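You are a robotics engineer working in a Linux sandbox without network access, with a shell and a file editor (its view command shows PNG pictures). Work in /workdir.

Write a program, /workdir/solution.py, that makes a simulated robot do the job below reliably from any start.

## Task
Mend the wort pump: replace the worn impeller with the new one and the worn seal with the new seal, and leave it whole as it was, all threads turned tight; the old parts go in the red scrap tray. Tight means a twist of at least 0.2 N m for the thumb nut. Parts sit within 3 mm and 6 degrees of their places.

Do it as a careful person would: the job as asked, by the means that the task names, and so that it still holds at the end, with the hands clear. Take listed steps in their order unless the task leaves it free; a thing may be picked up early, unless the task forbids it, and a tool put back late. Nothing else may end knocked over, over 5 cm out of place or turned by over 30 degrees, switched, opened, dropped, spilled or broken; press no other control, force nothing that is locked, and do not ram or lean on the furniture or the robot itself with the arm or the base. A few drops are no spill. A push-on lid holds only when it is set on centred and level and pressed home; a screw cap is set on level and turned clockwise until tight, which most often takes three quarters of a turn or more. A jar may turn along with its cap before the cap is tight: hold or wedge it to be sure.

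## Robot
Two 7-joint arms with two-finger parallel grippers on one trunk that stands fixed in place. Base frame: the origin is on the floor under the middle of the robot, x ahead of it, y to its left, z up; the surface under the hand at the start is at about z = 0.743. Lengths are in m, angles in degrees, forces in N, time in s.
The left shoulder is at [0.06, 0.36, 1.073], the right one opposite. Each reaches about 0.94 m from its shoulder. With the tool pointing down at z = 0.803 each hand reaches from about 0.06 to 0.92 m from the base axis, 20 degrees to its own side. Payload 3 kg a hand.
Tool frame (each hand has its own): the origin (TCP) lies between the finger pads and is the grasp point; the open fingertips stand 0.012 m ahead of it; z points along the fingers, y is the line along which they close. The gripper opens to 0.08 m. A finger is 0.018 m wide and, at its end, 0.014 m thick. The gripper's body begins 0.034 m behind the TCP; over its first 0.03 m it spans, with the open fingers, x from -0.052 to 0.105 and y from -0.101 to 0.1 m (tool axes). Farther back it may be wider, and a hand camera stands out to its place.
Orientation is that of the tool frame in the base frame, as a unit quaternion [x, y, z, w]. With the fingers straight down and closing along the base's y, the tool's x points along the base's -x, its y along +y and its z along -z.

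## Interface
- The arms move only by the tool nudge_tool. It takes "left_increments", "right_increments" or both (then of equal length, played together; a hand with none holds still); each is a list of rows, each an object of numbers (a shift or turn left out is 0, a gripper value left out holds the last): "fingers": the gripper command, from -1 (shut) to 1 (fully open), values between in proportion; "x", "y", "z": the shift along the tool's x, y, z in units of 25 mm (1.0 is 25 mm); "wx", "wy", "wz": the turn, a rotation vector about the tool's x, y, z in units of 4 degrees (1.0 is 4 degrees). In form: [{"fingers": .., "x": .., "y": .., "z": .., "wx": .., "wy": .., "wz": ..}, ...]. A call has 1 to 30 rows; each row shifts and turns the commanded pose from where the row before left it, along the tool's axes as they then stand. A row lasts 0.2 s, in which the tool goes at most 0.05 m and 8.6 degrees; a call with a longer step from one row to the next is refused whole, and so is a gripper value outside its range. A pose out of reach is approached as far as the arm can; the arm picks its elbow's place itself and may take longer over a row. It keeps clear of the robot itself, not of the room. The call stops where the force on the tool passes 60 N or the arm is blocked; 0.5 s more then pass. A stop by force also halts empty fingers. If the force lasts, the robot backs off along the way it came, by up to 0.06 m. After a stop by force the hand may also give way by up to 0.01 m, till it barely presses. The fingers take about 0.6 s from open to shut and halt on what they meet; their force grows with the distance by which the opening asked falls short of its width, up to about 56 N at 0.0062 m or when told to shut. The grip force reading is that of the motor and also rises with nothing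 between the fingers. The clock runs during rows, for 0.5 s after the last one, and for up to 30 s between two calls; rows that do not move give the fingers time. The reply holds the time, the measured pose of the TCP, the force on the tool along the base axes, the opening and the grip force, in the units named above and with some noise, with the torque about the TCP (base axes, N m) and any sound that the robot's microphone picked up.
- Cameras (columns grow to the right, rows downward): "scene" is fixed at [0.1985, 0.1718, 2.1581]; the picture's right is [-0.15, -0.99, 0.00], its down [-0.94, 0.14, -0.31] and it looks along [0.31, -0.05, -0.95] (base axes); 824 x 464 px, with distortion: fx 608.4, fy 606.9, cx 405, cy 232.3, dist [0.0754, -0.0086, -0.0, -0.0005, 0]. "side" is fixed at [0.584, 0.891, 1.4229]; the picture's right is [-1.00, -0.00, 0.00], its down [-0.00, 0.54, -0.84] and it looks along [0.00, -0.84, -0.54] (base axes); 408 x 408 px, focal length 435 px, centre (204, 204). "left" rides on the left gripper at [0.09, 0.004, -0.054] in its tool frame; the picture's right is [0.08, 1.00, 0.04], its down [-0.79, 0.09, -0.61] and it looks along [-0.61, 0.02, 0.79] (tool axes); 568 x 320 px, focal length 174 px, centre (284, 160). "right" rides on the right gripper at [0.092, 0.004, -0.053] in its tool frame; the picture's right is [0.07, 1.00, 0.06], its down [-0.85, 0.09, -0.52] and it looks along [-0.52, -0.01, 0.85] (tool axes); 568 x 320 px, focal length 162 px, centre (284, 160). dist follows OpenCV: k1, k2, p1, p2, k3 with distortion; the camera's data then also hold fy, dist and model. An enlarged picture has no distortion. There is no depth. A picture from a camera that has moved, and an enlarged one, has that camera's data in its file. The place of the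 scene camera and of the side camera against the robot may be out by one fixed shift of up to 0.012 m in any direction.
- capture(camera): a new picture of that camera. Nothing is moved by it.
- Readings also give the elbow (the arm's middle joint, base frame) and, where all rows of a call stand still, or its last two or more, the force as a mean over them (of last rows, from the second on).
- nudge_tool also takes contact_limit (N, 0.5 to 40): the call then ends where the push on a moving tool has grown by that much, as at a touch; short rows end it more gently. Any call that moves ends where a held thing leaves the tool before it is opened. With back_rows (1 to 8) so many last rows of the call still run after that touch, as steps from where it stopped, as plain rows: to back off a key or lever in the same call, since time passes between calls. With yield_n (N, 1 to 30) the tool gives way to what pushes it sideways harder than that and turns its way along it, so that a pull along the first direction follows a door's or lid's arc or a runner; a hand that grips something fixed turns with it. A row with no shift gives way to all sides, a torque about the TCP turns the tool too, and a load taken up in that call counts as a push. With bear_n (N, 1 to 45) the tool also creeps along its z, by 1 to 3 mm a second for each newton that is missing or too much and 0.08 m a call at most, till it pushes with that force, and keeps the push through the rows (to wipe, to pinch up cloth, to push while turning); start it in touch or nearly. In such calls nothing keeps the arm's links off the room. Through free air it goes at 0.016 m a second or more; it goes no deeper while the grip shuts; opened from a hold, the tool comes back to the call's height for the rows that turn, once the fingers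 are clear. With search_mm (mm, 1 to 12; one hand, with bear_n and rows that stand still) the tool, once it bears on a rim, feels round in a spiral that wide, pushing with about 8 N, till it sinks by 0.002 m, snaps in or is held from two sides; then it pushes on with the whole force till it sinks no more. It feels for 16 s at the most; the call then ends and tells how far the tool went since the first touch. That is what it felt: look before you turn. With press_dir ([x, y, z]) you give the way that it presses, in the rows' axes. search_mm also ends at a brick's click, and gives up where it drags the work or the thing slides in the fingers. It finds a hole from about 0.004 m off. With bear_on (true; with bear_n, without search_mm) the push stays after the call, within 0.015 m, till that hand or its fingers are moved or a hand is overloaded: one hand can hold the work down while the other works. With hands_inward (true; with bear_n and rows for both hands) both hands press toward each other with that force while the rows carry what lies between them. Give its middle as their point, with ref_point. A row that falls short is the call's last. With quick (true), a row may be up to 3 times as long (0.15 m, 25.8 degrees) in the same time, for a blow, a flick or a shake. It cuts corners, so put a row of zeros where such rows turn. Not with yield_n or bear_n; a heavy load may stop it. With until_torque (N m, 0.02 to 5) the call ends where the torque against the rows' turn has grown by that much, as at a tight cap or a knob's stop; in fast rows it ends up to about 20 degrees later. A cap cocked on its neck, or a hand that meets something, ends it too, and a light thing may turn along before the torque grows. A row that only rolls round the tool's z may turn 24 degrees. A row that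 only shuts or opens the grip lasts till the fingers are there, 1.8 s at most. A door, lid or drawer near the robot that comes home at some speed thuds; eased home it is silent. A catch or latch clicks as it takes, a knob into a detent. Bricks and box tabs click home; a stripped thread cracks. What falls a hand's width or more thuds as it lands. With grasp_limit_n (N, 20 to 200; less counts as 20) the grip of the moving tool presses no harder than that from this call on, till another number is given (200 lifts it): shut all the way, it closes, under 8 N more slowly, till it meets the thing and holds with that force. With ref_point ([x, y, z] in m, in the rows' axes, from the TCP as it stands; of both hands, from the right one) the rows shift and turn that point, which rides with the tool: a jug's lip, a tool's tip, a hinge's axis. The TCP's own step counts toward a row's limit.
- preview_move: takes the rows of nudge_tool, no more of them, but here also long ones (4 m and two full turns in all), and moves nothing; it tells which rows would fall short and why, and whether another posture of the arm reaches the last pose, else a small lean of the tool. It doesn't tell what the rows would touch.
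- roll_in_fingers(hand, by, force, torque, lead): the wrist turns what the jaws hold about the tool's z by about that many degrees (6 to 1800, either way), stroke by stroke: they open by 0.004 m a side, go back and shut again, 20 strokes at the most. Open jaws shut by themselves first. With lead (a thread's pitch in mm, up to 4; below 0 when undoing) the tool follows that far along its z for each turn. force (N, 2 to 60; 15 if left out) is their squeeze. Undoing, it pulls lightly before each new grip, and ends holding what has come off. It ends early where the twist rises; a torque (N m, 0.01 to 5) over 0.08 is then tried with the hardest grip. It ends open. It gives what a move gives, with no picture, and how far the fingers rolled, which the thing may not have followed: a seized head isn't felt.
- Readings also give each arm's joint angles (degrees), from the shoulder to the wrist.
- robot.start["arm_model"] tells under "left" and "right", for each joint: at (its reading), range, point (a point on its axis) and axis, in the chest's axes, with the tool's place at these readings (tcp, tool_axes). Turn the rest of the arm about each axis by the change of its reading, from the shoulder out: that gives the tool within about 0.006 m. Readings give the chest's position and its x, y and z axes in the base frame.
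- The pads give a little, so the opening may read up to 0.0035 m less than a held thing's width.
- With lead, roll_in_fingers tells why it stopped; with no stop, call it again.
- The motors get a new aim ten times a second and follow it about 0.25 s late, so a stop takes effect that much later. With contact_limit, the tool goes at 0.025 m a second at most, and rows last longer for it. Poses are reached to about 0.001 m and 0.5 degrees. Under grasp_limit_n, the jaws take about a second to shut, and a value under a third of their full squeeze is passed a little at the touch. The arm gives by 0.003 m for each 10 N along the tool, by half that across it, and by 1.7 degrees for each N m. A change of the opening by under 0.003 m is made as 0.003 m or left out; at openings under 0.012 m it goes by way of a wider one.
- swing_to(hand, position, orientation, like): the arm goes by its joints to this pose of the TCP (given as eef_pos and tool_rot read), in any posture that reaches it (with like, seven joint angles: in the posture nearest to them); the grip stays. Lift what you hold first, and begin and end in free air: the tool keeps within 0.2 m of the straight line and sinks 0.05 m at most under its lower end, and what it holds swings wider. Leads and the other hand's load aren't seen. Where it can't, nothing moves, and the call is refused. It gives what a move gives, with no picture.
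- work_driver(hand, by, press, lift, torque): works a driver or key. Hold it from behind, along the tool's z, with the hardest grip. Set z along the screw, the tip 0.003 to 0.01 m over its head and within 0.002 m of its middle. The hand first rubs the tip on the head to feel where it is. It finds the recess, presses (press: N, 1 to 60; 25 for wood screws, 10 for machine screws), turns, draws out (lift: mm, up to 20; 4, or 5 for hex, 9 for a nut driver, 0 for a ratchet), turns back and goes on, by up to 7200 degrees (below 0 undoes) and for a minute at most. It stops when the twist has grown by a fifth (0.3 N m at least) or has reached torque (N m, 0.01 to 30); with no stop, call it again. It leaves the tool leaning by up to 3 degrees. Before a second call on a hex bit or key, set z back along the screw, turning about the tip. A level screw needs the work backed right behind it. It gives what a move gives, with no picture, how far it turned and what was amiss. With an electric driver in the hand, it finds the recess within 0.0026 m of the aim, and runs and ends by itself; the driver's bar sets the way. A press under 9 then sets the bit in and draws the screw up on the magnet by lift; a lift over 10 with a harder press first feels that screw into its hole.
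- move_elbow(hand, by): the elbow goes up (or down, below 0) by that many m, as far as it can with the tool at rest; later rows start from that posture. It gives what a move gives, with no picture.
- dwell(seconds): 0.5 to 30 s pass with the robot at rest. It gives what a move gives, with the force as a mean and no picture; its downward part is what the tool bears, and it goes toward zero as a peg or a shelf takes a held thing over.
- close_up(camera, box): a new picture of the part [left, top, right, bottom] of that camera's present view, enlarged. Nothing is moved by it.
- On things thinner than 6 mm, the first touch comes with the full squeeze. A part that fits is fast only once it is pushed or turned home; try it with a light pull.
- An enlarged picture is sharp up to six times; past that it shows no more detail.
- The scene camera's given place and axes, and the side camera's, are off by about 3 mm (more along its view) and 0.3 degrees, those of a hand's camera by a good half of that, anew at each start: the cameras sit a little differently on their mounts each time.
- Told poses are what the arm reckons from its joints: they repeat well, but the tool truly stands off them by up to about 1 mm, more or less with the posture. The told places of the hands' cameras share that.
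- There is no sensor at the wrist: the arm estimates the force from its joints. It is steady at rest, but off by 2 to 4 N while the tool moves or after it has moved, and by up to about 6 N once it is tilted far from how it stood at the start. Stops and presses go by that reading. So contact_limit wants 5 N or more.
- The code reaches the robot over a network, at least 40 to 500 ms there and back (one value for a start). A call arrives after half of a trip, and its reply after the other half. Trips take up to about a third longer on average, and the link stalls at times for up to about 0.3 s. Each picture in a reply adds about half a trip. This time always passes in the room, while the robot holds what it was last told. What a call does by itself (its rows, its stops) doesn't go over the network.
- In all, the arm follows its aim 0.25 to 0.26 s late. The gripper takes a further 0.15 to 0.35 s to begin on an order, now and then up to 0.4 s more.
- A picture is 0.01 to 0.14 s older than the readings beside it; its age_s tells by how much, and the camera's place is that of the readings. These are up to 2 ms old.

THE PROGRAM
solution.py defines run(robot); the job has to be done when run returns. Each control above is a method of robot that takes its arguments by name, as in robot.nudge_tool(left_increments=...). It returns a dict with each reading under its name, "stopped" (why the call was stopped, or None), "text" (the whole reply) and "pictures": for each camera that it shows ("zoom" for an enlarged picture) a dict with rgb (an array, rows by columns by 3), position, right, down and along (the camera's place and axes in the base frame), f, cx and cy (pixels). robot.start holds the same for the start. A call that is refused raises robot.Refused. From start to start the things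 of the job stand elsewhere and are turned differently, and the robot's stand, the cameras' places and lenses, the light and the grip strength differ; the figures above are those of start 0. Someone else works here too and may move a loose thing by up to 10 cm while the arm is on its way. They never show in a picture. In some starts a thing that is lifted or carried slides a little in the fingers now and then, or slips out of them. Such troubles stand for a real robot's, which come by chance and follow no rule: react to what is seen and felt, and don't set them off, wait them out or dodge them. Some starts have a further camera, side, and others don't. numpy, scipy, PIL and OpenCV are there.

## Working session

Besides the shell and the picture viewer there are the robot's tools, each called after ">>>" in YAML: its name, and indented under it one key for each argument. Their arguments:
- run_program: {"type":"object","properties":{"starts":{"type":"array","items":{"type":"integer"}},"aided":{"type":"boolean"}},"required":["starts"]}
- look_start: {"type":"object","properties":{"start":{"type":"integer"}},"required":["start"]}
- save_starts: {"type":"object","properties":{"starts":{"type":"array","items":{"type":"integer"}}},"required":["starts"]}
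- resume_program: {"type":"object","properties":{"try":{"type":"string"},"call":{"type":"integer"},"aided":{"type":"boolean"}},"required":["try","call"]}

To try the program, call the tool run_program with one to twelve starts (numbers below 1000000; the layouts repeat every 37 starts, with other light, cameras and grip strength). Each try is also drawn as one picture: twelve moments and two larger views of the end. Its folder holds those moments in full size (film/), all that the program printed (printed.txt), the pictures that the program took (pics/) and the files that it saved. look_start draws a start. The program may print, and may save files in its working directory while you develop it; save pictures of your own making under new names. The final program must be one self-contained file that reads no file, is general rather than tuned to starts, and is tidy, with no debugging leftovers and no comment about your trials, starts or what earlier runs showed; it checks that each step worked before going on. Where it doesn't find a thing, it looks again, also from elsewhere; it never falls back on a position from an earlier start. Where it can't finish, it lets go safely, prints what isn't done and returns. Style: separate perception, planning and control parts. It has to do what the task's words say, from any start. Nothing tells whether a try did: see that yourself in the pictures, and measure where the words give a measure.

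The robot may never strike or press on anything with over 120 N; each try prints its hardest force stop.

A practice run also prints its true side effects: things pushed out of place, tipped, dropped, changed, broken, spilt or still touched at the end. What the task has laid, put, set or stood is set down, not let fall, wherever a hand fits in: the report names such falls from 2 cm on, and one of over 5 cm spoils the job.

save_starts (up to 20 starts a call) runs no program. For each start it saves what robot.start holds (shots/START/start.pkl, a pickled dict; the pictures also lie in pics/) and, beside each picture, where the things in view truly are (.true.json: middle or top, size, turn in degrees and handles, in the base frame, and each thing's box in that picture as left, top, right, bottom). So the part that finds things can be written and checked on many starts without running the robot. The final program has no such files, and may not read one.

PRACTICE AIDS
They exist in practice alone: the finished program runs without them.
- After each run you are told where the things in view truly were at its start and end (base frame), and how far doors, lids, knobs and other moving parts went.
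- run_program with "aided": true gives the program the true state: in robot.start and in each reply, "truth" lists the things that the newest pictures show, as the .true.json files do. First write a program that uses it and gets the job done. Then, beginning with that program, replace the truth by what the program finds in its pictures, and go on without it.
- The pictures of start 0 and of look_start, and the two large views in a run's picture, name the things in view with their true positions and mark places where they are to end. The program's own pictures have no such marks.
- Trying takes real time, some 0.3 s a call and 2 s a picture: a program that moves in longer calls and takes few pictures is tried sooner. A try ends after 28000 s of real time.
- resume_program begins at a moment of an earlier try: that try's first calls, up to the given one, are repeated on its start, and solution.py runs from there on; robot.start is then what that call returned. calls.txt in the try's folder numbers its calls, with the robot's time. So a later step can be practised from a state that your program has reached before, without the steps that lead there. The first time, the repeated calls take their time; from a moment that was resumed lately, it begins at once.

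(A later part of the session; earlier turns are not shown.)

```bash
cd /workdir && cat src/2b_parts.py
```

```text
# ---- Outlines of the parts at scale 1, from the middle of their tops: the round edges and those that show the yaw.

def knob_edges(eye):
    """Seen from low down, the far edge is that of the knob's smaller top face."""
    edges = cylinder(0.0138, -0.002, -0.0137, eye, 1)
    if abs(eye[2]) > np.hypot(*eye[:2]):
        return edges
    return np.vstack([edges[edges[:, 0, 2] < -0.0021], arc(0.0122, 0, 1, bearing(eye) + 110, 140)])


def nut_edges(eye):
    return [knob_edges(eye), unhidden(cylinder(0.0075, -0.018, -0.0412, eye), eye, 0.0138, (-0.002, -0.0137))], []


def cover_edges(eye):
    hole = STUD_CIRCLE * heading(0.0)
    lug = np.vstack([arc(0.0032, -0.058, middle=hole), arc(0.0092, -0.058, 0, -120, 240, hole)]
                    + [straight((0.031, y, -0.058), (0.045, y, -0.058)) for y in (-0.008, 0.008)])
    flank = 0.008 * unit(np.cross(heading(0.0), eye + 0.0465 * UP))
    limbs = np.vstack([carried(lug, np.zeros(3), about_z(angle)) for angle in STUD_ANGLES]
                      + [straight(side + (0.032, 0, -0.0465), side + (0.07, 0, -0.0465)) for side in (flank, -flank)])
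    body, limbs = (unhidden(edges, eye, INLET_R, np.linspace(0, -0.035, 8))
                   for edges in (arc(0.0302, -0.0357), unhidden(limbs, eye, 0.03, np.linspace(-0.0357, -0.06, 6))))
    return [arc(BORE_R, 0, 1), body[::2]], [limbs]


def impeller_edges(eye):
    spine = np.array([(0.0065, 0, 0), (0.0115, 0.0006, 0), (0.0165, 0.0036, 0), (0.0202, 0.0092, 0)]) @ about_z(23)
    vane = np.vstack([straight(a + 0.0011 * out, b + 0.0011 * out, -out) for a, b in zip(spine, spine[1:])
                      for out in heading(bearing(b - a) + np.array([-90, 90]))])
    shank = unhidden(cylinder(0.0161, -0.0115, -0.0402, eye), eye, 0.0226, (-0.01, -0.0115))
    return ([arc(0.0032, 0.003, 1), arc(0.0065, 0.003, -1), cylinder(0.0226, -0.01, -0.0115, eye)[::2], shank[::2]],
            [carried(vane, np.zeros(3), about_z(angle)) for angle in range(0, 360, 60)])


def seal_edges(eye):
    return [cylinder(0.030, -0.0007, -0.0043, eye, 1), arc(0.0252, -0.0007, -1, bearing(eye) - 85, 170),
            arc(0.0252, -0.0043, -1, bearing(eye) + 95, 170)], []


def finger_edges(opening):
    """Where the black pads meet the light fingers, in the tool frame."""
    seams = [((0.0111, 0.008, -0.004), (0.0106, 0.0081, 0.009)), ((0.0079, 0.0067, -0.0071), (-0.0061, 0.0067, -0.0071))]
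    return np.vstack([straight(*[(x, 0.0003 + sign * (opening / 2 + y), z) for x, y, z in seam], (0, sign, 0), 0.0007)
                      for seam in seams for sign in (-1, 1)])


EDGES = {NUT: nut_edges, COVER: cover_edges, IMPELLER: impeller_edges, SEAL: seal_edges}
YAWS = {NUT: [0], COVER: np.arange(0, 360, 2), IMPELLER: np.arange(0, 60, 4), SEAL: [0]}

Sighting = namedtuple('Sighting', 'top axes support')


def scaled(outline, scale):
    return lambda eye: outline(eye / scale) * np.array([[scale], [1], [1]])


def outline_of(part, round_only=False):
    """In the pump, the impeller's shank is out of sight."""
    def outline(eye):
        round_edges, others = EDGES[part.kind](eye)
        edges = np.vstack(round_edges + ([] if round_only else others))
        return edges[edges[:, 0, 2] > -0.0116] if part.kind is IMPELLER and part.fitted else edges
    return scaled(outline, part.scale)


def tone_of(part):
    return NOT_BLUE if part.name == 'new seal' else RED


def box_of_shifts(reaches, step):
    ticks = [step * np.arange(-round(reach / step), round(reach / step) + 1) for reach in reaches]
    return np.stack(np.meshgrid(*ticks), axis=-1).reshape(-1, 3)


def distinct_best(scores, points, count, spacing):
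    """The indices of the highest scores whose points lie apart."""
    chosen = []
    for index in np.argsort(scores)[::-1]:
        if np.all(np.linalg.norm(points[chosen] - points[index], axis=1) >= spacing):
            chosen.append(index)
        if len(chosen) == count:
            break
    return chosen


def find_part(view, part, stances, shifts, spread, basis=np.eye(3), any_yaw=True):
    """Sightings of the part from among these stances (top, axes), each tried at these shifts; the best first.

    Worn vanes still tell the yaw, but are not in shape enough for the fine fit.
    """
    rough, whole, fine = (outline_of(part, round_only) for round_only in (any_yaw, False, part.name == 'worn impeller'))
    tone = tone_of(part)
    guesses = []
    for top, axes in stances:
        scores = contrast(view, rough, tone, top, axes, shifts)
        guesses += [(scores[i], top + shifts[i], axes) for i in distinct_best(scores, shifts, 2, 0.005)]
    sightings = []
    keys = np.array([[*top, *0.03 * axes[:, 2]] for _, top, axes in guesses])
    for _, top, axes in (guesses[i] for i in distinct_best([guess[0] for guess in guesses], keys, 4, 0.005)):
        if any_yaw:
            nudges = box_of_shifts((0.001, 0.001, 0), 0.001)
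            axes = max((axes @ about_z(yaw) for yaw in YAWS[part.kind]),
                       key=lambda turned: contrast(view, whole, tone, top, turned, nudges).max())
        sightings.append(Sighting(*fit_frame([view], fine, tone, top, axes, spread, 0.002, basis)))
    return sorted(sightings, key=lambda sighting: -sighting.support)


def find_resting(view, part, tilt, place, reach):
    """Sightings of the part at rest with this tilt on the level surface through this place, within reach of it."""
    tile = min(reach, max(0.03, view.depth(place) / 20))
    middles = place + part.rise(tilt) * UP + box_of_shifts((reach - tile / 2, reach - tile / 2, 0), 2 * tile)
    middles = [middle for middle in middles if view.shows(middle + box_of_shifts((tile, tile, 0), tile)).any()]
    slants = [about(way, tilt) for way in heading(np.arange(0, 360, 10 if tilt % 180 else 360))]
    stances = [(middle + at(axes[:, 2], 0) * part.height / 2, axes) for middle, axes in product(middles, slants)]
    return find_part(view, part, stances, box_of_shifts((tile, tile, 0), 0.0015), (0.003, 0.003, 0, 0, 0, 3))


def find_ring(view, part, top, floors):
    """Sightings of a seal near this point. If it lies level about as high as one of the floors, it is taken to be on that."""
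    slants = [np.eye(3)] + [about(way, tilt) for way in heading(np.arange(0, 360, 30)) for tilt in (12, 24)]
    sightings = find_part(view, part, [(top, axes) for axes in slants], box_of_shifts((0.024, 0.024, 0.009), 0.003),
                          (0.004, 0.004, 0.004, 10, 10, 0), any_yaw=False)
    for index, (top, axes, support) in enumerate(sightings):
        z = min(floors + part.height, key=lambda z: abs(z - top[2]))
        if abs(z - top[2]) < 0.005 and axes[2, 2] > 0.997:
            sightings[index] = Sighting(view.at_height(top, z), np.eye(3), support)
    return sightings


def find_held(view, part, top, axes):
    """Sightings of a part between the fingers, where it may have slid or swung from this place."""
    pos, tool, _ = view.hand
    swings = [about(tool[:, 1], angle) for angle in range(-30, 31, 6)]
    spread = (0.003, 0.003, 0.003, 8, 8, 0) if part.kind is SEAL else (0.003, 0.0003, 0.003, 0, 5, 2)
    return find_part(view, part, [(pos + swing @ (top - pos), swing @ axes) for swing in swings],
                     box_of_shifts((0.009, 0, 0.009), 0.001) @ tool.T, spread, tool, any_yaw=False)


def camera_error(view):
    """How far a hand's camera truly sits from its told place, in tool axes, judged by the open fingers; or None."""
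    pos, axes, opening = view.hand
    view.hand = None
    shifts = box_of_shifts((0.007,) * 3, 0.001)
    shift = shifts[contrast(view, lambda eye: finger_edges(opening), GREY, pos, axes, shifts).argmax()]
    seen, _, support = fit_frame([view], lambda eye: finger_edges(opening), GREY, pos + shift, axes,
                                 (0.005, 0.005, 0.005, 0, 0, 0), 0.0015)
    return (pos - seen) @ axes if support > 0.75 else None


# ---- The pump, the tray and the table.

def pump_from(knobs):
    """The pump whose studs lie nearest to these three knobs, the knobs in the studs' order, and the misfit."""
    studs = (STUD_CIRCLE * heading(STUD_ANGLES)) @ [1, 1j, 0]
    fits = []
    for order in permutations(knobs):
        places = np.array(order) @ [1, 1j, 0]
        turn, middle = np.polyfit(studs, places, 1)
        foot = np.array([middle.real, middle.imag, np.mean(order, axis=0)[2] - NUT_SEATED_Z * abs(turn)])
        fits.append((Pump(foot, abs(turn), np.angle(turn, deg=True)), order, np.abs(middle + turn * studs - places).max()))
    return min(fits, key=lambda fit: fit[2])


def head_outline(pump):
    """The knobs and the inlet of the closed pump, from the top of the inlet."""
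    def outline(eye):
        knobs = STUD_CIRCLE * heading(STUD_ANGLES) + (NUT_SEATED_Z - COVER_Z) * UP
        return np.vstack([arc(BORE_R, 0, 1)] + [carried(knob_edges(eye - knob), knob, np.eye(3)) for knob in knobs])
    return scaled(outline, pump.scale)


def pump_candidates(view):
    """Pumps that three dark knobs round a dark bore suggest, the likeliest first."""
    step = 0.002
    grid = level_grid(at(WORK_MIDDLE, ROUGH_TABLE_Z + NUT_SEATED_Z - 0.007), WORK_REACH, step)
    slope = np.array(np.gradient(sample(view.tones @ RED, view.pixels(grid)))) * view.shows(grid)
    slope /= np.hypot(*slope) + 0.04

    def roundness(radius):
        return sum(np.roll(way[0] * slope[0] + way[1] * slope[1], -np.round(radius / step * way[:2]).astype(int), (0, 1))
                   for way in heading(np.arange(0, 360, 15))) / 24

    knob, bore, places = roundness(NUT.radius), roundness(BORE_R).ravel(), grid.reshape(-1, 3)
    scales, outlets = (values.ravel() for values in np.meshgrid(np.arange(0.86, 1.15, 0.02), np.arange(-180, 180, 1.5)))
    studs = STUD_CIRCLE * scales[:, None, None] * heading(outlets[:, None] + STUD_ANGLES)
    found = []
    for index in distinct_best(bore, places, 60, 0.01):
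        inlet = view.at_height(places[index], ROUGH_TABLE_Z + COVER_Z)
        scores = sample(knob, (inlet + studs - grid[0, 0])[..., 1::-1] / step)
        scores = scores.sum(axis=1) + scores.min(axis=1) + bore[index]
        best = scores.argmax()
        found.append((scores[best], Pump(inlet - COVER_Z * scales[best] * UP, scales[best], outlets[best])))
    return [pump for _, pump in sorted(found, key=lambda entry: -entry[0])[:3]]


def measure_pump(views, pump, reach, depth):
    """The pump and the tops of its nuts, from a guess that may be off by reach, and by depth in height; or None."""
    def fit(outline, guess, reach):
        shifts = box_of_shifts((reach, reach, min(reach, depth)), 0.002)
        scores = sum(contrast(view, outline, RED, guess, np.eye(3), shifts) for view in views)
        spread = (0.003, 0.003, depth, 0, 0, 0)
        return Sighting(*fit_frame(views, outline, RED, guess + shifts[scores.argmax()], np.eye(3), spread, 0.002))

    knobs = pump.studs(NUT_SEATED_Z)
    for step_reach in (reach, 0.004):
        seen = [fit(scaled(knob_edges, pump.scale), knob, step_reach) for knob in knobs]
        pump, knobs, misfit = pump_from([sighting.top for sighting in seen])
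    inlet = fit(outline_of(Part('cover', COVER, pump.scale), True), pump.axis(COVER_Z), 0.002)
    if misfit > 0.0015 or np.mean([sighting.support for sighting in seen + [inlet]]) < 0.45:
        return None
    return Pump(at(pump.foot, inlet.top[2] - COVER_Z * pump.scale), pump.scale, pump.outlet), list(knobs)


def fixed_camera_error(view, rough, pump):
    """How far the camera that saw the rough pump in this view sits from its told place."""
    seen, _, _ = fit_frame([view], head_outline(pump), RED, rough.axis(COVER_Z), about_z(pump.outlet),
                           (0.005, 0.005, 0.005, 0, 0, 1), 0.003)
    return pump.axis(COVER_Z) - seen


def hues(view, pump):
    """The picture's two colour differences, red to green and green to blue, less those of the table round the pump."""
    tones = cv2.GaussianBlur(view.tones, (0, 0), 0.7)
    hue = tones[..., :2] - tones[..., 1:]
    around = level_grid(pump.foot - [0.1, 0, 0], (0.18, 0.45), 0.01)
    return hue - np.median(sample(hue, view.pixels(around))[view.shows(around)], axis=0)


def find_tray(view, pump, known=None):
    """The red tray, or None. If it is known from before, a part of it is enough."""
    step = 0.003
    grid = level_grid(at(WORK_MIDDLE, pump.foot[2]), WORK_REACH, step)
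    redness = hues(view, pump)[..., 0]
    shown = view.shows(grid) & view.shows(grid + TRAY_H * UP)
    redness = shown * np.minimum(*(sample(redness, view.pixels(grid + z * UP)) for z in (0.003, TRAY_H)))
    level = ndimage.minimum_filter(redness, 12).max()
    blobs, count = ndimage.label(ndimage.binary_opening(redness > max(0.55 * level, 0.15), np.ones((3, 3))))
    if not count:
        return None
    red = blobs == np.bincount(blobs[blobs > 0]).argmax()
    if known:
        votes, best = np.where(red, 1, -0.3 * shown).astype(np.float32), []
        patch = level_grid(np.zeros(3), 0.129, step)
        for yaw in known.yaw + np.arange(-90, 90, 3):
            inside = np.all(np.abs(patch @ about_z(yaw))[..., :2] < [known.length / 2, known.width / 2], axis=-1)
            scores = cv2.filter2D(votes, -1, inside / inside.sum(), borderType=cv2.BORDER_CONSTANT)
            scores -= 0.3 * apart(grid, known.middle) + 0.001 * abs(yaw - known.yaw)
            best.append((scores.max(), yaw, grid.reshape(-1, 3)[scores.argmax()]))
        score, yaw, middle = max(best, key=lambda entry: entry[0])
        return known._replace(middle=middle + TRAY_FLOOR * UP, yaw=yaw) if score > 0.45 else None
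    middle, sides, yaw = cv2.minAreaRect(grid[red][:, :2].astype(np.float32))
    if not (0.08 < min(sides) and max(sides) < 0.25 and red.sum() * step ** 2 > 0.8 * sides[0] * sides[1]):
        return None
    return Tray(at(middle, pump.foot[2] + TRAY_FLOOR), yaw + 90 * (sides[1] > sides[0]), max(sides), min(sides))


def map_table(views, pump, known):
    """Places well inside the table's edges, and posts (x, y, top, radius) for whatever stands on it besides the known.

    Space is empty where any camera sees the table's wood through it.
    """
    step, heights = 0.015, np.arange(0, 0.3, 0.015)
    grid = level_grid(at(WORK_MIDDLE, pump.foot[2]), WORK_REACH, step)
    space = grid[:, :, None] + heights[:, None] * UP
    empty = np.zeros(space.shape[:3], bool)
    for view in views:
        hue = hues(view, pump)
        wood = (np.abs(hue[..., 0]) < 0.11) & (hue.sum(axis=-1) > -0.15) & (view.tones[..., 0] > np.log(50))
        empty |= view.shows(space) & (sample(ndimage.uniform_filter(wood.astype(np.float32), 4), view.pixels(space)) > 0.9)
    patches, _ = ndimage.label(ndimage.binary_opening(empty[:, :, 0]))
    bare = patches == np.bincount(patches[patches > 0]).argmax()
    table = cv2.fillConvexPoly(np.zeros(bare.shape, np.uint8), cv2.convexHull(np.argwhere(bare.T).astype(np.int32)), 1)
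    inside = ndimage.distance_transform_edt(np.pad(table, 1))[1:-1, 1:-1] * step
    tops = np.where(empty.any(axis=2), heights[empty.argmax(axis=2)], heights[-1])
    tops = np.minimum(tops, 0.07 + 3 * step * ndimage.distance_transform_edt(tops > 0))
    standing = ndimage.binary_opening((tops > 0) & (inside > 0.02), np.ones((2, 2)))
    hidden = np.zeros(bare.shape, bool)
    for *top, radius in known:
        shade = np.linspace(top, views[0].at_height(np.array(top), pump.foot[2]), 5)
        hidden |= apart(grid[:, :, None], shade).min(axis=2) < radius + 0.025
    standing &= ~hidden
    posts = np.column_stack([grid[standing] + tops[standing, None] * UP, np.full(standing.sum(), 0.6 * step)])
    return grid[bare & (inside > 0.11)], posts
```

```bash
cd /workdir && cat src/3_plan.py
```

```text
# ======================================================================================================
# Planning
# ======================================================================================================

UPPER_ARM, FOREARM, ARM_SPAN, WRIST_BACK, WRIST_ASIDE = 0.327, 0.393, 0.713, 0.207, 0.088
YAW_RANGE = {'left': (-190, 100), 'right': (-100, 190)}     # from the bearing of the hand off its shoulder
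LEAN_RANGE = (-62, 32)      # with the fingers near the table; above 0 the hand's camera goes down

# The hand as balls (x, y, z, radius) in its tool frame: palm, plug, camera with its bracket, and neck.
HAND_BALLS = np.array([(x, y, -0.052, 0.018) for x in (-0.008, 0.008) for y in np.linspace(-0.084, 0.084, 9)]
                      + [(-0.032, 0, -0.075, 0.02), (0.089, 0, -0.062, 0.027), (0.05, 0, -0.085, 0.02),
                         (0, 0, -0.13, 0.055), (0, 0, -0.2, 0.06)])
# One shut finger: the face of its tip, its pad and its root.
FINGER_BALLS = np.array([(x, y, 0.0105, 0.0015) for x in np.linspace(-0.008, 0.008, 5) for y in np.linspace(0.001, 0.013, 4)]
                        + [(0, 0.009, -0.004, 0.009), (0, 0.016, -0.022, 0.012)])
LONG_WAY = 0.12         # from this distance on the arm is swung by its joints, and the hand may stray and sink

Grip = namedtuple('Grip', 'reach lean pose')
Strokes = namedtuple('Strokes', 'reach lean low high')


class Bench:
    """What is known of the table and the things on it. Obstacles are posts: upright cylinders (x, y, top, radius)."""

    def __init__(self, pump, tray, parts, spots, clutter):
        self.pump, self.tray, self.parts = pump, tray, parts
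        self.spots = spots          # places on the table, well inside its edges
        self.clutter = clutter      # posts of the things that are no part of the job

    @property
    def table_z(self):
        return self.pump.foot[2]

    def adopt(self, part):
        """Count a part that was mapped as clutter among the parts. A seal's rest stays, as a place to keep off."""
        self.parts.append(part)
        self.clutter = self.clutter[apart(self.clutter, part.top) > part.radius + 0.042]
        if part.kind is SEAL:
            self.clutter = np.vstack([self.clutter, (*at(part.top, self.table_z), 0.055)])

    def floor_z(self, point):
        """The height of the pump's base plate, the tray's floor or the table, whichever is at this point."""
        if apart(point, self.pump.foot) < PLATE_R * self.pump.scale:
            return self.pump.axis(PLATE_Z)[2]
        return self.tray.middle[2] if self.in_tray(point) else self.table_z

    def in_tray(self, point, margin=0.0):
        inside = np.abs((point - self.tray.middle) @ about_z(self.tray.yaw))[:2] + margin
        return bool(np.all(inside < [self.tray.length / 2, self.tray.width / 2]))

    def posts(self, *without):
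        pump, tray = self.pump, self.tray
        posts = [(*pump.axis(top), radius * pump.scale)
                 for top, radius in ((PLATE_Z, PLATE_R), (FLANGE_Z, FLANGE_R), (SPIGOT_Z, SPIGOT_R))]
        posts += [(*top, 0.003) for top in (pump.axis(PIN_Z), *pump.studs(STUD_Z))]
        along, across = (tray.length / 2 - 0.003) * heading(tray.yaw), (tray.width / 2 - 0.003) * heading(tray.yaw + 90)
        for wall, run in ((along, across), (-along, across), (across, along), (-across, along)):
            posts += [(*at(tray.middle + wall + share * run, self.table_z + TRAY_H), 0.004)
                      for share in np.linspace(-1, 1, 15)]
        for part in self.parts:
            if part not in without and part.kind is COVER:
                posts += [(*part.top, INLET_R * part.scale), (*part.top - 0.036 * part.scale * UP, part.radius)]
            elif part not in without:
                posts.append((*part.top, part.radius))
        return np.vstack([posts, self.clutter])


class Hold:
    """How a part sits in a hand: its top and axes in the tool frame, and the hand's lean that sets it upright."""

    def __init__(self, part, pos, tool, seen=None):
        self.part, self.top, self.axes = part, (part.top - pos) @ tool, tool.T @ part.axes
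        self.seen = seen        # the top and axes as the hand's camera sees them
        lean = wrap(np.degrees(np.arctan2(-self.axes[0, 2], -self.axes[2, 2])) + 60) - 60
        self.lean = np.clip(lean, *LEAN_RANGE) if abs(lean) > 1.5 else 0.0
        upright = tool_axes(Pose(pos, 0.0, self.lean)) @ self.axes
        self.turn = bearing(upright[:, 0])      # the part's yaw less the hand's
        self.depth = part.rise(np.degrees(np.arccos(np.clip(upright[2, 2], -1, 1))))

    def pose_for(self, top, yaw):
        """The hand pose with this yaw that holds the part upright with its top there."""
        pose = Pose(top, yaw, self.lean)
        return shifted(pose, -tool_axes(pose) @ self.top)

    def placed(self, pos, tool):
        """The part's top and axes with the hand there."""
        return pos + tool @ self.top, tool @ self.axes

    def balls(self, pose):
        """Balls round the part's lower rim."""
        top, axes = self.placed(pose.pos, tool_axes(pose))
        rim = (self.part.radius - 0.005) * heading(np.arange(0, 360, 30)) - (self.part.height - 0.005) * UP
        return np.column_stack([top + rim @ axes.T, np.full(len(rim), 0.005)])


class Reach:
    """Where one arm can go and what room it takes."""

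    def __init__(self, side, shoulder):
        self.side, self.shoulder, self.table_z = side, shoulder, ROUGH_TABLE_Z

    def wrist(self, pose):
        along = tool_axes(pose)[:, 2]
        neck = pose.pos - WRIST_BACK * along
        inward = self.shoulder - neck
        return neck + WRIST_ASIDE * unit(inward - (inward @ along) * along)

    def _arm_angles(self, pose):
        """With the elbow up: the arm's bearing and the slopes of upper arm and forearm."""
        offset = self.wrist(pose) - self.shoulder
        length = min(np.linalg.norm(offset), ARM_SPAN)
        slope = np.arctan2(offset[2], np.hypot(*offset[:2]))
        bends = [np.arccos((near ** 2 + length ** 2 - far ** 2) / (2 * near * length))
                 for near, far in ((UPPER_ARM, FOREARM), (FOREARM, UPPER_ARM))]
        return bearing(offset), slope + bends[0], slope - bends[1]

    def _elbow_and_wrist(self, pose):
        turn, *slopes = self._arm_angles(pose)
        limbs = [length * (np.cos(slope) * heading(turn) + np.sin(slope) * UP)
                 for length, slope in zip((UPPER_ARM, FOREARM), slopes)]
        return self.shoulder + np.cumsum(limbs, axis=0)

    def posture(self, pose):
        """Joint angles near those that reach the pose with the elbow up and the upper arm not twisted."""
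        turn, upper, fore = self._arm_angles(pose)
        upper, fore, mirror = np.degrees(upper), np.degrees(fore), np.sign(self.shoulder[1])
        return [-mirror * turn, 75 - upper, 0, upper - fore + 27, 0, fore + 78, mirror * (pose.yaw - turn)]

    def slack(self, pose):
        """How much farther the arm could stretch."""
        return ARM_SPAN - np.linalg.norm(self.wrist(pose) - self.shoulder)

    def allows(self, pose):
        """Whether the pose is in reach, with the hand's body clear of the table."""
        lowest = pose.pos[2] + (HAND_BALLS[:, :3] @ tool_axes(pose)[2] - HAND_BALLS[:, 3]).min()
        return self.slack(pose) >= 0 and lowest > self.table_z + 0.006

    def yaws(self, point, period, phase=0.0):
        """The yaws, whole periods from phase, that the wrist can take at this point."""
        low, high = bearing(point - self.shoulder) + np.array(YAW_RANGE[self.side])
        return np.arange(low + (phase - low) % period, high, period)

    def strain(self, pose):
        """From 0 with the wrist in the middle of its turn to 1 at either end."""
        low, high = YAW_RANGE[self.side]
        return abs(2 * (pose.yaw - bearing(pose.pos - self.shoulder)) - low - high) / (high - low)

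    def nearest(self, pose):
        """The pose drawn level toward the shoulder until it is in reach."""
        return shifted(pose, 1.15 * min(self.slack(pose), 0) * heading(bearing(pose.pos - self.shoulder)))

    def balls(self, pose, opening=None, hold=None):
        """The hand and forearm as balls in the base frame; with the fingers if an opening is given, and with the load."""
        local = HAND_BALLS
        if opening is not None:
            finger = FINGER_BALLS + [0, opening / 2, 0, 0]
            local = np.vstack([local, finger, finger * [1, -1, 1, 1]])
        elbow, wrist = self._elbow_and_wrist(pose)
        bulge = wrist + 0.075 * heading(bearing(wrist - self.shoulder) + 90)
        balls = [np.column_stack([pose.pos + local[:, :3] @ tool_axes(pose).T, local[:, 3]]),
                 [(*point, 0.06) for point in (bulge, *np.linspace(wrist, elbow - 0.06 * UP, 5))]]
        return np.vstack(balls + ([hold.balls(pose)] if hold else []))

    def rest(self):
        """A pose beside the work, out of the scene camera's way."""
        return Pose(self.shoulder + [0.22, 0.24 * np.sign(self.shoulder[1]), 0.05], 0.0, 0.0)


def gap(balls, posts):
    """The least distance between any ball and any post; below 0 where they overlap."""
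    out = apart(balls[:, None], posts) - posts[:, 3]
    up = balls[:, None, 2] - posts[:, 2]
    distance = np.where((out > 0) & (up > 0), np.hypot(out, up), np.maximum(out, up))
    return float((distance - balls[:, None, 3]).min())


def best_pose(reach, poses, posts, opening, hold=None, cost=None, least=0.002):
    """Of the poses in reach and at least so clear of the posts, the one with fair room and least cost; else None."""
    cost = cost or reach.strain
    rated = [(gap(reach.balls(pose, opening, hold), posts), cost(pose), pose) for pose in poses if reach.allows(pose)]
    rated = [(min(room, 0.02) - 0.01 * price, pose) for room, price, pose in rated if room > least and price < np.inf]
    return max(rated, key=lambda entry: entry[0])[1] if rated else None


def plan_path(reach, start, goal, bench, hold=None):
    """The corners of a way up, across and down that clears everything."""
    def corners(z):
        return [raised(pose, max(z - pose.pos[2], 0)) for pose in (start, goal)] + [goal]

    posts, distance = bench.posts(hold and hold.part), apart(start.pos, goal.pos)
    hang = max(FINGERTIP, hold.depth + hold.top[2] if hold else 0)
    near = apart(np.linspace(start.pos, goal.pos, 12)[:, None], posts).min(axis=0) < 0.3
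    safe = posts[near, 2].max(initial=bench.table_z + 0.05) + hang + 0.07
    if distance < 0.005 and abs(start.yaw - goal.yaw) + abs(start.lean - goal.lean) < 5:
        return corners(max(start.pos[2], goal.pos[2]))
    if distance < LONG_WAY:
        for z in np.arange(max(start.pos[2], goal.pos[2]), safe, 0.01):
            up, over, _ = corners(z)
            if all(gap(reach.balls(pose, 0.06, hold), posts) > 0.015 for pose in [up] + line(up, over, 0.02, 12)):
                return corners(z)
    return corners(safe)


def opening_for(part):
    return part.grip_width + (0.018 if part.kind in (NUT, COVER) else 0.015)


def wall_grip(seal, yaw, quarter, lean):
    """The pose with the seal's wall between the fingertips, on the side a quarter turn from the hand's yaw."""
    out = unit(np.cross(seal.axes[:, 2], heading(yaw + quarter - 90)))
    return Pose(seal.top + (seal.radius - seal.grip_width / 2) * out - seal.grip_depth * UP, yaw, lean)


def grip_poses(reach, part, lean):
    """The ways to take a part: a seal by its wall, an impeller by two vane tips, the others by the top.

    One that has fallen over is taken across its head, so leaning that the opposite lean will stand it up.
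    """
    point = part.top - part.grip_depth * UP
    if part.kind is SEAL:
        return [wall_grip(part, yaw, quarter, lean) for yaw in reach.yaws(point, 15) for quarter in (-90, 90)]
    if part.tilt < 30:
        period, phase = (60, part.yaw + 90) if part.kind is IMPELLER else (15, part.yaw)
        return [Pose(point, yaw, lean) for yaw in reach.yaws(point, period, phase)]
    head, way = part.top - 0.008 * part.axes[:, 2], bearing(part.axes[:, 2])
    ways = [(30, 0, 0)] if part.tilt > 150 else [(360, way, -52), (360, way + 180, 20)]
    poses = [Pose(head, yaw, lean + more) for period, phase, more in ways for yaw in reach.yaws(head, period, phase)]
    return [shifted(pose, -0.0055 * tool_axes(pose)[:, 2]) for pose in poses]


def plan_grip(reaches, part, bench, lean=0, cost=None):
    """Which arm takes a part, and how: with this lean if it can be, and by the first arm if that can; else None."""
    posts = bench.posts(part)
    for least, more, reach in product((0.007, 0.002), (0, 12, -12, 22, -22, 32, -32, 42, -42), reaches):
        pose = best_pose(reach, grip_poses(reach, part, lean + more), posts, opening_for(part), cost=cost, least=least)
        if pose:
            return Grip(reach, lean + more, pose)
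    return None


def amend_grip(grip, part, bench):
    """The pose most like the planned one, now that the part has been seen from near; else None."""
    return best_pose(grip.reach, grip_poses(grip.reach, part, grip.lean), bench.posts(part), opening_for(part), least=0,
                     cost=lambda pose: abs(pose.yaw - grip.pose.yaw) / 20 + apart(pose.pos, grip.pose.pos) / 0.01)


def plan_perched_grip(reach, seal, bench):
    """How to take a seal that lies askew on the pump, with nothing but its wall between the fingers; else None."""
    posts = bench.posts(seal)
    for deeper in (0.0025, 0.001, -0.0005):
        poses = [raised(wall_grip(seal, yaw, quarter, 0.0), -deeper) for yaw in reach.yaws(seal.top, 3) for quarter in (-90, 90)]
        poses = [pose for pose in poses if gap(reach.balls(pose, seal.grip_width), posts) > 0.001]
        pose = best_pose(reach, poses, posts, opening_for(seal), cost=lambda pose: 0.1 * reach.strain(pose), least=0.001)
        if pose:
            return pose
    return None


def plan_spots(reaches, part, bench):
    """Roomy places on the table, near the pump, where all these arms can easily take the part; the best first."""
    posts = bench.posts(part)
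    room = (apart(bench.spots[:, None], posts) - posts[:, 3] - 0.04 * (posts[:, 2] > bench.table_z + 0.08)).min(axis=1)
    distance = np.array([apart(bench.spots, reach.shoulder) for reach in reaches])
    slack = np.minimum(ARM_SPAN + WRIST_ASIDE - 0.01 - distance, distance - 0.28).min(axis=0)
    merit = np.minimum(room - part.radius, 0.075) + 0.5 * np.minimum(slack, 0.1) - 0.15 * apart(bench.spots, bench.pump.foot)
    fit = (room > part.radius + 0.015) & (slack > 0.04)
    return [at(spot, bench.table_z) for spot in bench.spots[fit][distinct_best(merit[fit], bench.spots[fit], 6, 0.04)]]


def plan_set_down(reach, hold, yaw, places, bench):
    """The hand pose that stands the held part on one of these places, with little turning from this yaw; else None."""
    poses = [hold.pose_for(place + hold.depth * UP, turned) for place in places for turned in reach.yaws(place, 15, yaw)]
    return best_pose(reach, poses, bench.posts(hold.part), opening_for(hold.part), hold,
                     cost=lambda pose: abs(pose.yaw - yaw) / 360 + 0.3 * reach.strain(pose), least=0.005)


def tray_places(tray):
    """Places in either half of the tray."""
    return [tray.middle + along * tray.length * heading(tray.yaw) + across * heading(tray.yaw + 90)
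            for along in (-0.22, 0.22) for across in (0, -0.009, 0.009)]


def plan_search(part, bench, reach=0.13):
    """Patches (middle, reach) of the level surfaces on which a part may be, from where it was last known outward."""
    middles = at(part.top, bench.table_z) + box_of_shifts((0.55, 0.8, 0), 2 * reach)
    patches = [(middle, reach + 0.01) for middle in middles if np.abs(bench.spots - middle).max(axis=1).min() < reach + 0.11]
    if part.lost and apart(part.top, bench.pump.foot) < reach:
        patches += [(part.seat.top - part.height * UP, 0.01), (bench.pump.axis(FLANGE_Z), FLANGE_R)]
    return sorted(patches, key=lambda patch: np.linalg.norm(patch[0] - part.foot))


def plan_lookout(reach, place, bench):
    """A pose high over the place, with the hand's camera on the side away from the pump."""
    posts = bench.posts()
    point = at(place, posts[apart(posts, place) < 0.25, 2].max(initial=bench.table_z + 0.15) + 0.08)
    yaw = min(reach.yaws(point, 15)[2:-2], key=lambda yaw: abs(wrap(yaw - bearing(bench.pump.foot - place))))
    return reach.nearest(Pose(point, yaw, 0.0))


def plan_strokes(reaches, top, posts, leans=(0, 4, -4, 7, -7, 10, -10, 13, -13, 16, -16)):
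    """The arm, its lean, and the lowest and highest yaw for turning a nut whose top is here."""
    options = []
    for lean, reach in product(leans, reaches):
        yaws = reach.yaws(top, 5)
        runs, count = ndimage.label([reach.slack(Pose(top + 0.02 * UP, yaw, lean)) >= 0
                                     and gap(reach.balls(Pose(top, yaw, lean)), posts) > 0.005 for yaw in yaws])
        spans = [yaws[runs == run + 1] for run in range(count)]
        options += [(np.ptp(span) - 5 * abs(lean), Strokes(reach, lean, span[0], span[-1])) for span in spans if len(span) > 9]
        if any(merit > 170 for merit, _ in options):
            break
    if not options:
        raise Trouble('a nut is out of reach')
    return max(options, key=lambda option: option[0])[1]
```

```bash
cd /workdir && cat src/4_control.py
```

```text
# ======================================================================================================
# Control
# ======================================================================================================

FULL_GRIP = 200
TOUCH = 7       # the push that counts as a touch, in N


class Link:
    """Passes calls to the robot and keeps the newest readings."""

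    def __init__(self, robot):
        self.robot, self.readings = robot, dict(robot.start)

    def call(self, name, **arguments):
        try:
            reply = getattr(self.robot, name)(**arguments)
        except self.robot.Refused as refusal:
            raise Refusal(f'{name} was refused: {refusal}') from refusal
        self.readings.update(reply)
        return reply


class Arm:
    """Moves one hand. Rows add to the commanded pose, which is not read out, so it is tracked here as the aim."""

    def __init__(self, link, side):
        self.link, self.side = link, side
        chest = np.array(link.readings['chest position'])
        self.reach = Reach(side, chest + link.readings['arm_model'][side]['point'][0])
        self.hold = None
        self.take_aim()

    def _read(self, name):
        return np.array(self.link.readings[f'{self.side}_{name}'], float)

    pos = property(lambda self: self._read('eef_pos'))
    axes = property(lambda self: Rotation.from_quat(self._read('tool_rot')).as_matrix())
    width = property(lambda self: float(self._read('width')))
    force = property(lambda self: self._read('ft_force'))
    twist = property(lambda self: self._read('torque')[2])

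    @property
    def pose(self):
        """The measured pose; the last joint tells which whole turn the yaw is in."""
        axes = self.axes
        roll = self._read('joint angles')[6] * (1 if self.side == 'left' else -1)
        rough = bearing(self.pos - self.reach.shoulder) + roll
        return Pose(self.pos, rough + wrap(bearing(axes[:, 1]) - 90 - rough), np.degrees(np.arcsin(-axes[2, 0])))

    def centred(self, point):
        """The point moved to midway between the fingers, where the middle of a gripped thing must be."""
        closing = heading(self.pose.yaw + 90)
        return point + closing * (closing @ (self.pos - point))

    def take_aim(self):
        """Reckon the next move from where the hand is measured to be."""
        self.aim, self._aim_axes, self._free_moves = self.pose, self.axes, 0
        if abs(self.aim.lean) < 2:
            self.aim = self.aim._replace(lean=0.0)

    def _trim_aim(self):
        """In free air the hand stands at its aim, give or take friction: average that out over the moves."""
        error = self.pos - self.aim.pos
        self._free_moves = 1 if np.linalg.norm(error) > 0.002 else min(self._free_moves + 1, 8)
        turn = Rotation.from_matrix(self._aim_axes.T @ self.axes).as_rotvec()
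        self.aim = shifted(self.aim, error / self._free_moves)
        self._aim_axes = self._aim_axes @ Rotation.from_rotvec(turn / self._free_moves).as_matrix()

    def nudge(self, rows, **options):
        return self._call('nudge_tool', **{f'{self.side}_increments': rows}, **options)

    def _call(self, name, **arguments):
        """Returns why the hand stopped short, or None."""
        reply = self.link.call(name, **arguments)
        stopped = reply['stopped'] or ('out of reach' if 'out of reach' in reply['text'] else None)
        if self.hold:
            part = self.hold.part
            part.top, part.axes = self.hold.placed(self.pos, self.axes)
            if 'left the tool' in (stopped or '') or self.width < 0.4 * part.grip_width:
                self.hold, part.lost = None, True
                self.take_aim()
                raise Trouble(f'the {part.name} slipped out of the fingers')
        return stopped

    def follow(self, poses, opening=None, **limits):
        """Go through the poses, a row each, with the fingers going to this opening. Returns why it stopped short, or None."""
        for first in range(0, len(poses), 30):
            rows, pos, axes = [], self.aim.pos, self._aim_axes
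            for pose in poses[first:first + 30]:
                shift = axes.T @ (pose.pos - pos) / 0.025
                turn = Rotation.from_matrix(axes.T @ tool_axes(pose)).as_rotvec(degrees=True) / 4
                rows.append(dict(zip(('x', 'y', 'z', 'wx', 'wy', 'wz'), np.round([*shift, *turn], 6).tolist())))
                pos, axes = pose.pos, tool_axes(pose)
            if opening is not None:
                rows[0]['fingers'] = self._fingers(opening)
            stopped = self.nudge(rows, **limits)
            if stopped and "row's line" in stopped and np.linalg.norm(pos - self.aim.pos) > 0.001:
                way = unit(pos - self.aim.pos)
                self.aim = shifted(self.aim, way * (way @ (self.pos - self.aim.pos)))
            elif stopped:
                self.take_aim()
            if stopped:
                return stopped
            self.aim, self._aim_axes = pose, axes
        return None

    def move(self, pose, step=0.01, turn=8, **options):
        return self.follow(line(self.aim, pose, step, turn), **options)

    def fly(self, corners, opening=None):
        """Go quickly through free air from corner to corner, as far as they are in reach."""
        poses = []
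        for start, end in zip([self.aim] + corners, corners):
            poses += map(self.reach.nearest, line(start, end, 0.04 if end.pos[2] > start.pos[2] - 0.001 else 0.03, 8))
        stopped = self.follow(poses, opening)
        if stopped and np.linalg.norm(self.pos - poses[-1].pos) > 0.005:
            raise Trouble(f'the {self.side} hand was stopped on its way: {stopped}')
        self._trim_aim()

    def travel(self, up, over, goal, opening=None):
        """Fly up, across and down. Long ways go by the joints, since rows alone let the upper arm twist by and by."""
        if up.pos[2] > self.aim.pos[2] + 0.001:
            self.fly([up])
        if apart(up.pos, over.pos) > LONG_WAY:
            self._swing(self.reach.nearest(over))
        self.fly([over, goal], opening)

    def _swing(self, pose):
        """Go to the pose by the joints, if the robot finds a way."""
        try:
            stopped = self._call('swing_to', hand=self.side, position=pose.pos.tolist(),
                                 orientation=Rotation.from_matrix(tool_axes(pose)).as_quat().tolist(),
                                 like=[float(angle) for angle in self.reach.posture(pose)])
        except Refusal:
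            return
        self.take_aim()
        if stopped:
            raise Trouble(f'the {self.side} hand was stopped on its way: {stopped}')

    def creep(self, pose, step=0.004):
        """Go slowly toward the pose. Returns whether something was met."""
        return bool(self.move(pose, step, contact_limit=TOUCH))

    def touch(self, pose):
        """Creep at a pace fit to meet something hard."""
        return self.creep(pose, 0.0018)

    def roll(self, yaw, rise=0.0, **limits):
        """Turn about the vertical, rising evenly. Returns why the hand stopped short, or None."""
        end = raised(self.aim, rise)._replace(yaw=yaw)
        if self.aim.lean:
            return self.move(end, **limits)
        return self.follow([self.aim] + line(self.aim, end, 0.01, 22.5), **limits)

    def push(self, depth):
        """Aim this far below the present aim (above it if negative). Returns whether the hand goes along."""
        before, self._free_moves = self.pos[2], 0
        self.move(raised(self.aim, -depth), step=0.003)
        return (before - self.pos[2]) / depth > 0.55

    def press(self, z, most):
        """Push down until the hand stalls at about height z. Returns whether it does before it lags by most."""
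        while self.pos[2] - self.aim.pos[2] < most:
            before = self.pos[2]
            self.push(np.clip(min(before - z, most - before + self.aim.pos[2]), 0.003, 0.009))
            if before - self.pos[2] < 0.0007 and self.pos[2] < z + 0.002 and self.pos[2] - self.aim.pos[2] > 0.005:
                return self.pos[2] > z - 0.0025
        return False

    def ease(self):
        """Stop pushing or pulling."""
        self.move(self.aim._replace(pos=at(self.aim.pos, self.pos[2])))

    def stir(self, depth, radius):
        """Aim this much lower and circle in a widening spiral, so that what the fingers hold slips onto its seat."""
        middle = raised(self.aim, -depth)
        self.follow([shifted(middle, share * radius * heading(1080 * share)) for share in np.linspace(0.15, 1, 24)] + [middle])

    def feel_for_hole(self, force, reach_mm):
        """Bear down and feel round in a spiral until the held part sinks."""
        down = -self.axes[2]
        self.nudge([{'x': 0.0}] * 2, bear_n=force, search_mm=reach_mm, press_dir=down.tolist())
        self.take_aim()

    @staticmethod
    def _fingers(opening):
        return float(np.clip(opening / 0.04 - 1, -1, 1))

    def open(self, opening):
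        self.hold = None
        self.nudge([{'fingers': self._fingers(opening)}], grasp_limit_n=FULL_GRIP)

    def shut(self, force=FULL_GRIP):
        """Returns the width of what is held."""
        self.nudge([{'fingers': -1.0}], grasp_limit_n=force)
        return self.width


class Camera:
    """Takes pictures with the scene camera, or with the one on an arm's hand."""

    def __init__(self, link, name, arm=None):
        self.link, self.name, self.arm = link, name, arm
        self.error = np.zeros(3)        # true place less told place; of a hand's camera, in tool axes
        self._lessons = 0
        self.first, self._first_frame = self._view(link.robot.start['pictures'][name]), self._frame()

    def _frame(self):
        return (self.arm.pos, self.arm.axes) if self.arm else (np.zeros(3), np.eye(3))

    def _view(self, picture):
        pos, axes = self._frame()
        return View(picture, axes @ self.error, (pos, axes, self.arm.width) if self.arm else None)

    def learn(self, miss):
        """Take into the mean error that a thing was truly this far from where it was seen."""
        self._lessons += 1
        self.error = self.error + miss @ self._frame()[1] / self._lessons

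    def whole(self):
        return self._view(self.link.call('capture', camera=self.name)['pictures'][self.name])

    def close(self, point, radius):
        """An enlarged view of what lies within radius of the point."""
        (pos, axes), (first_pos, first_axes) = self._frame(), self._first_frame
        point = first_pos + first_axes @ axes.T @ (point - pos)
        size = np.array(self.first.rgb.shape[1::-1])
        half = np.minimum(max(radius * self.first.focal[0] / max(self.first.depth(point), 0.01), size[1] / 12), size / 2)
        middle = np.clip(self.first.pixels(point), half, size - half)
        box = np.round([*(middle - half), *(middle + half)]).astype(int).tolist()
        return self._view(self.link.call('close_up', camera=self.name, box=box)['pictures']['zoom'])
```

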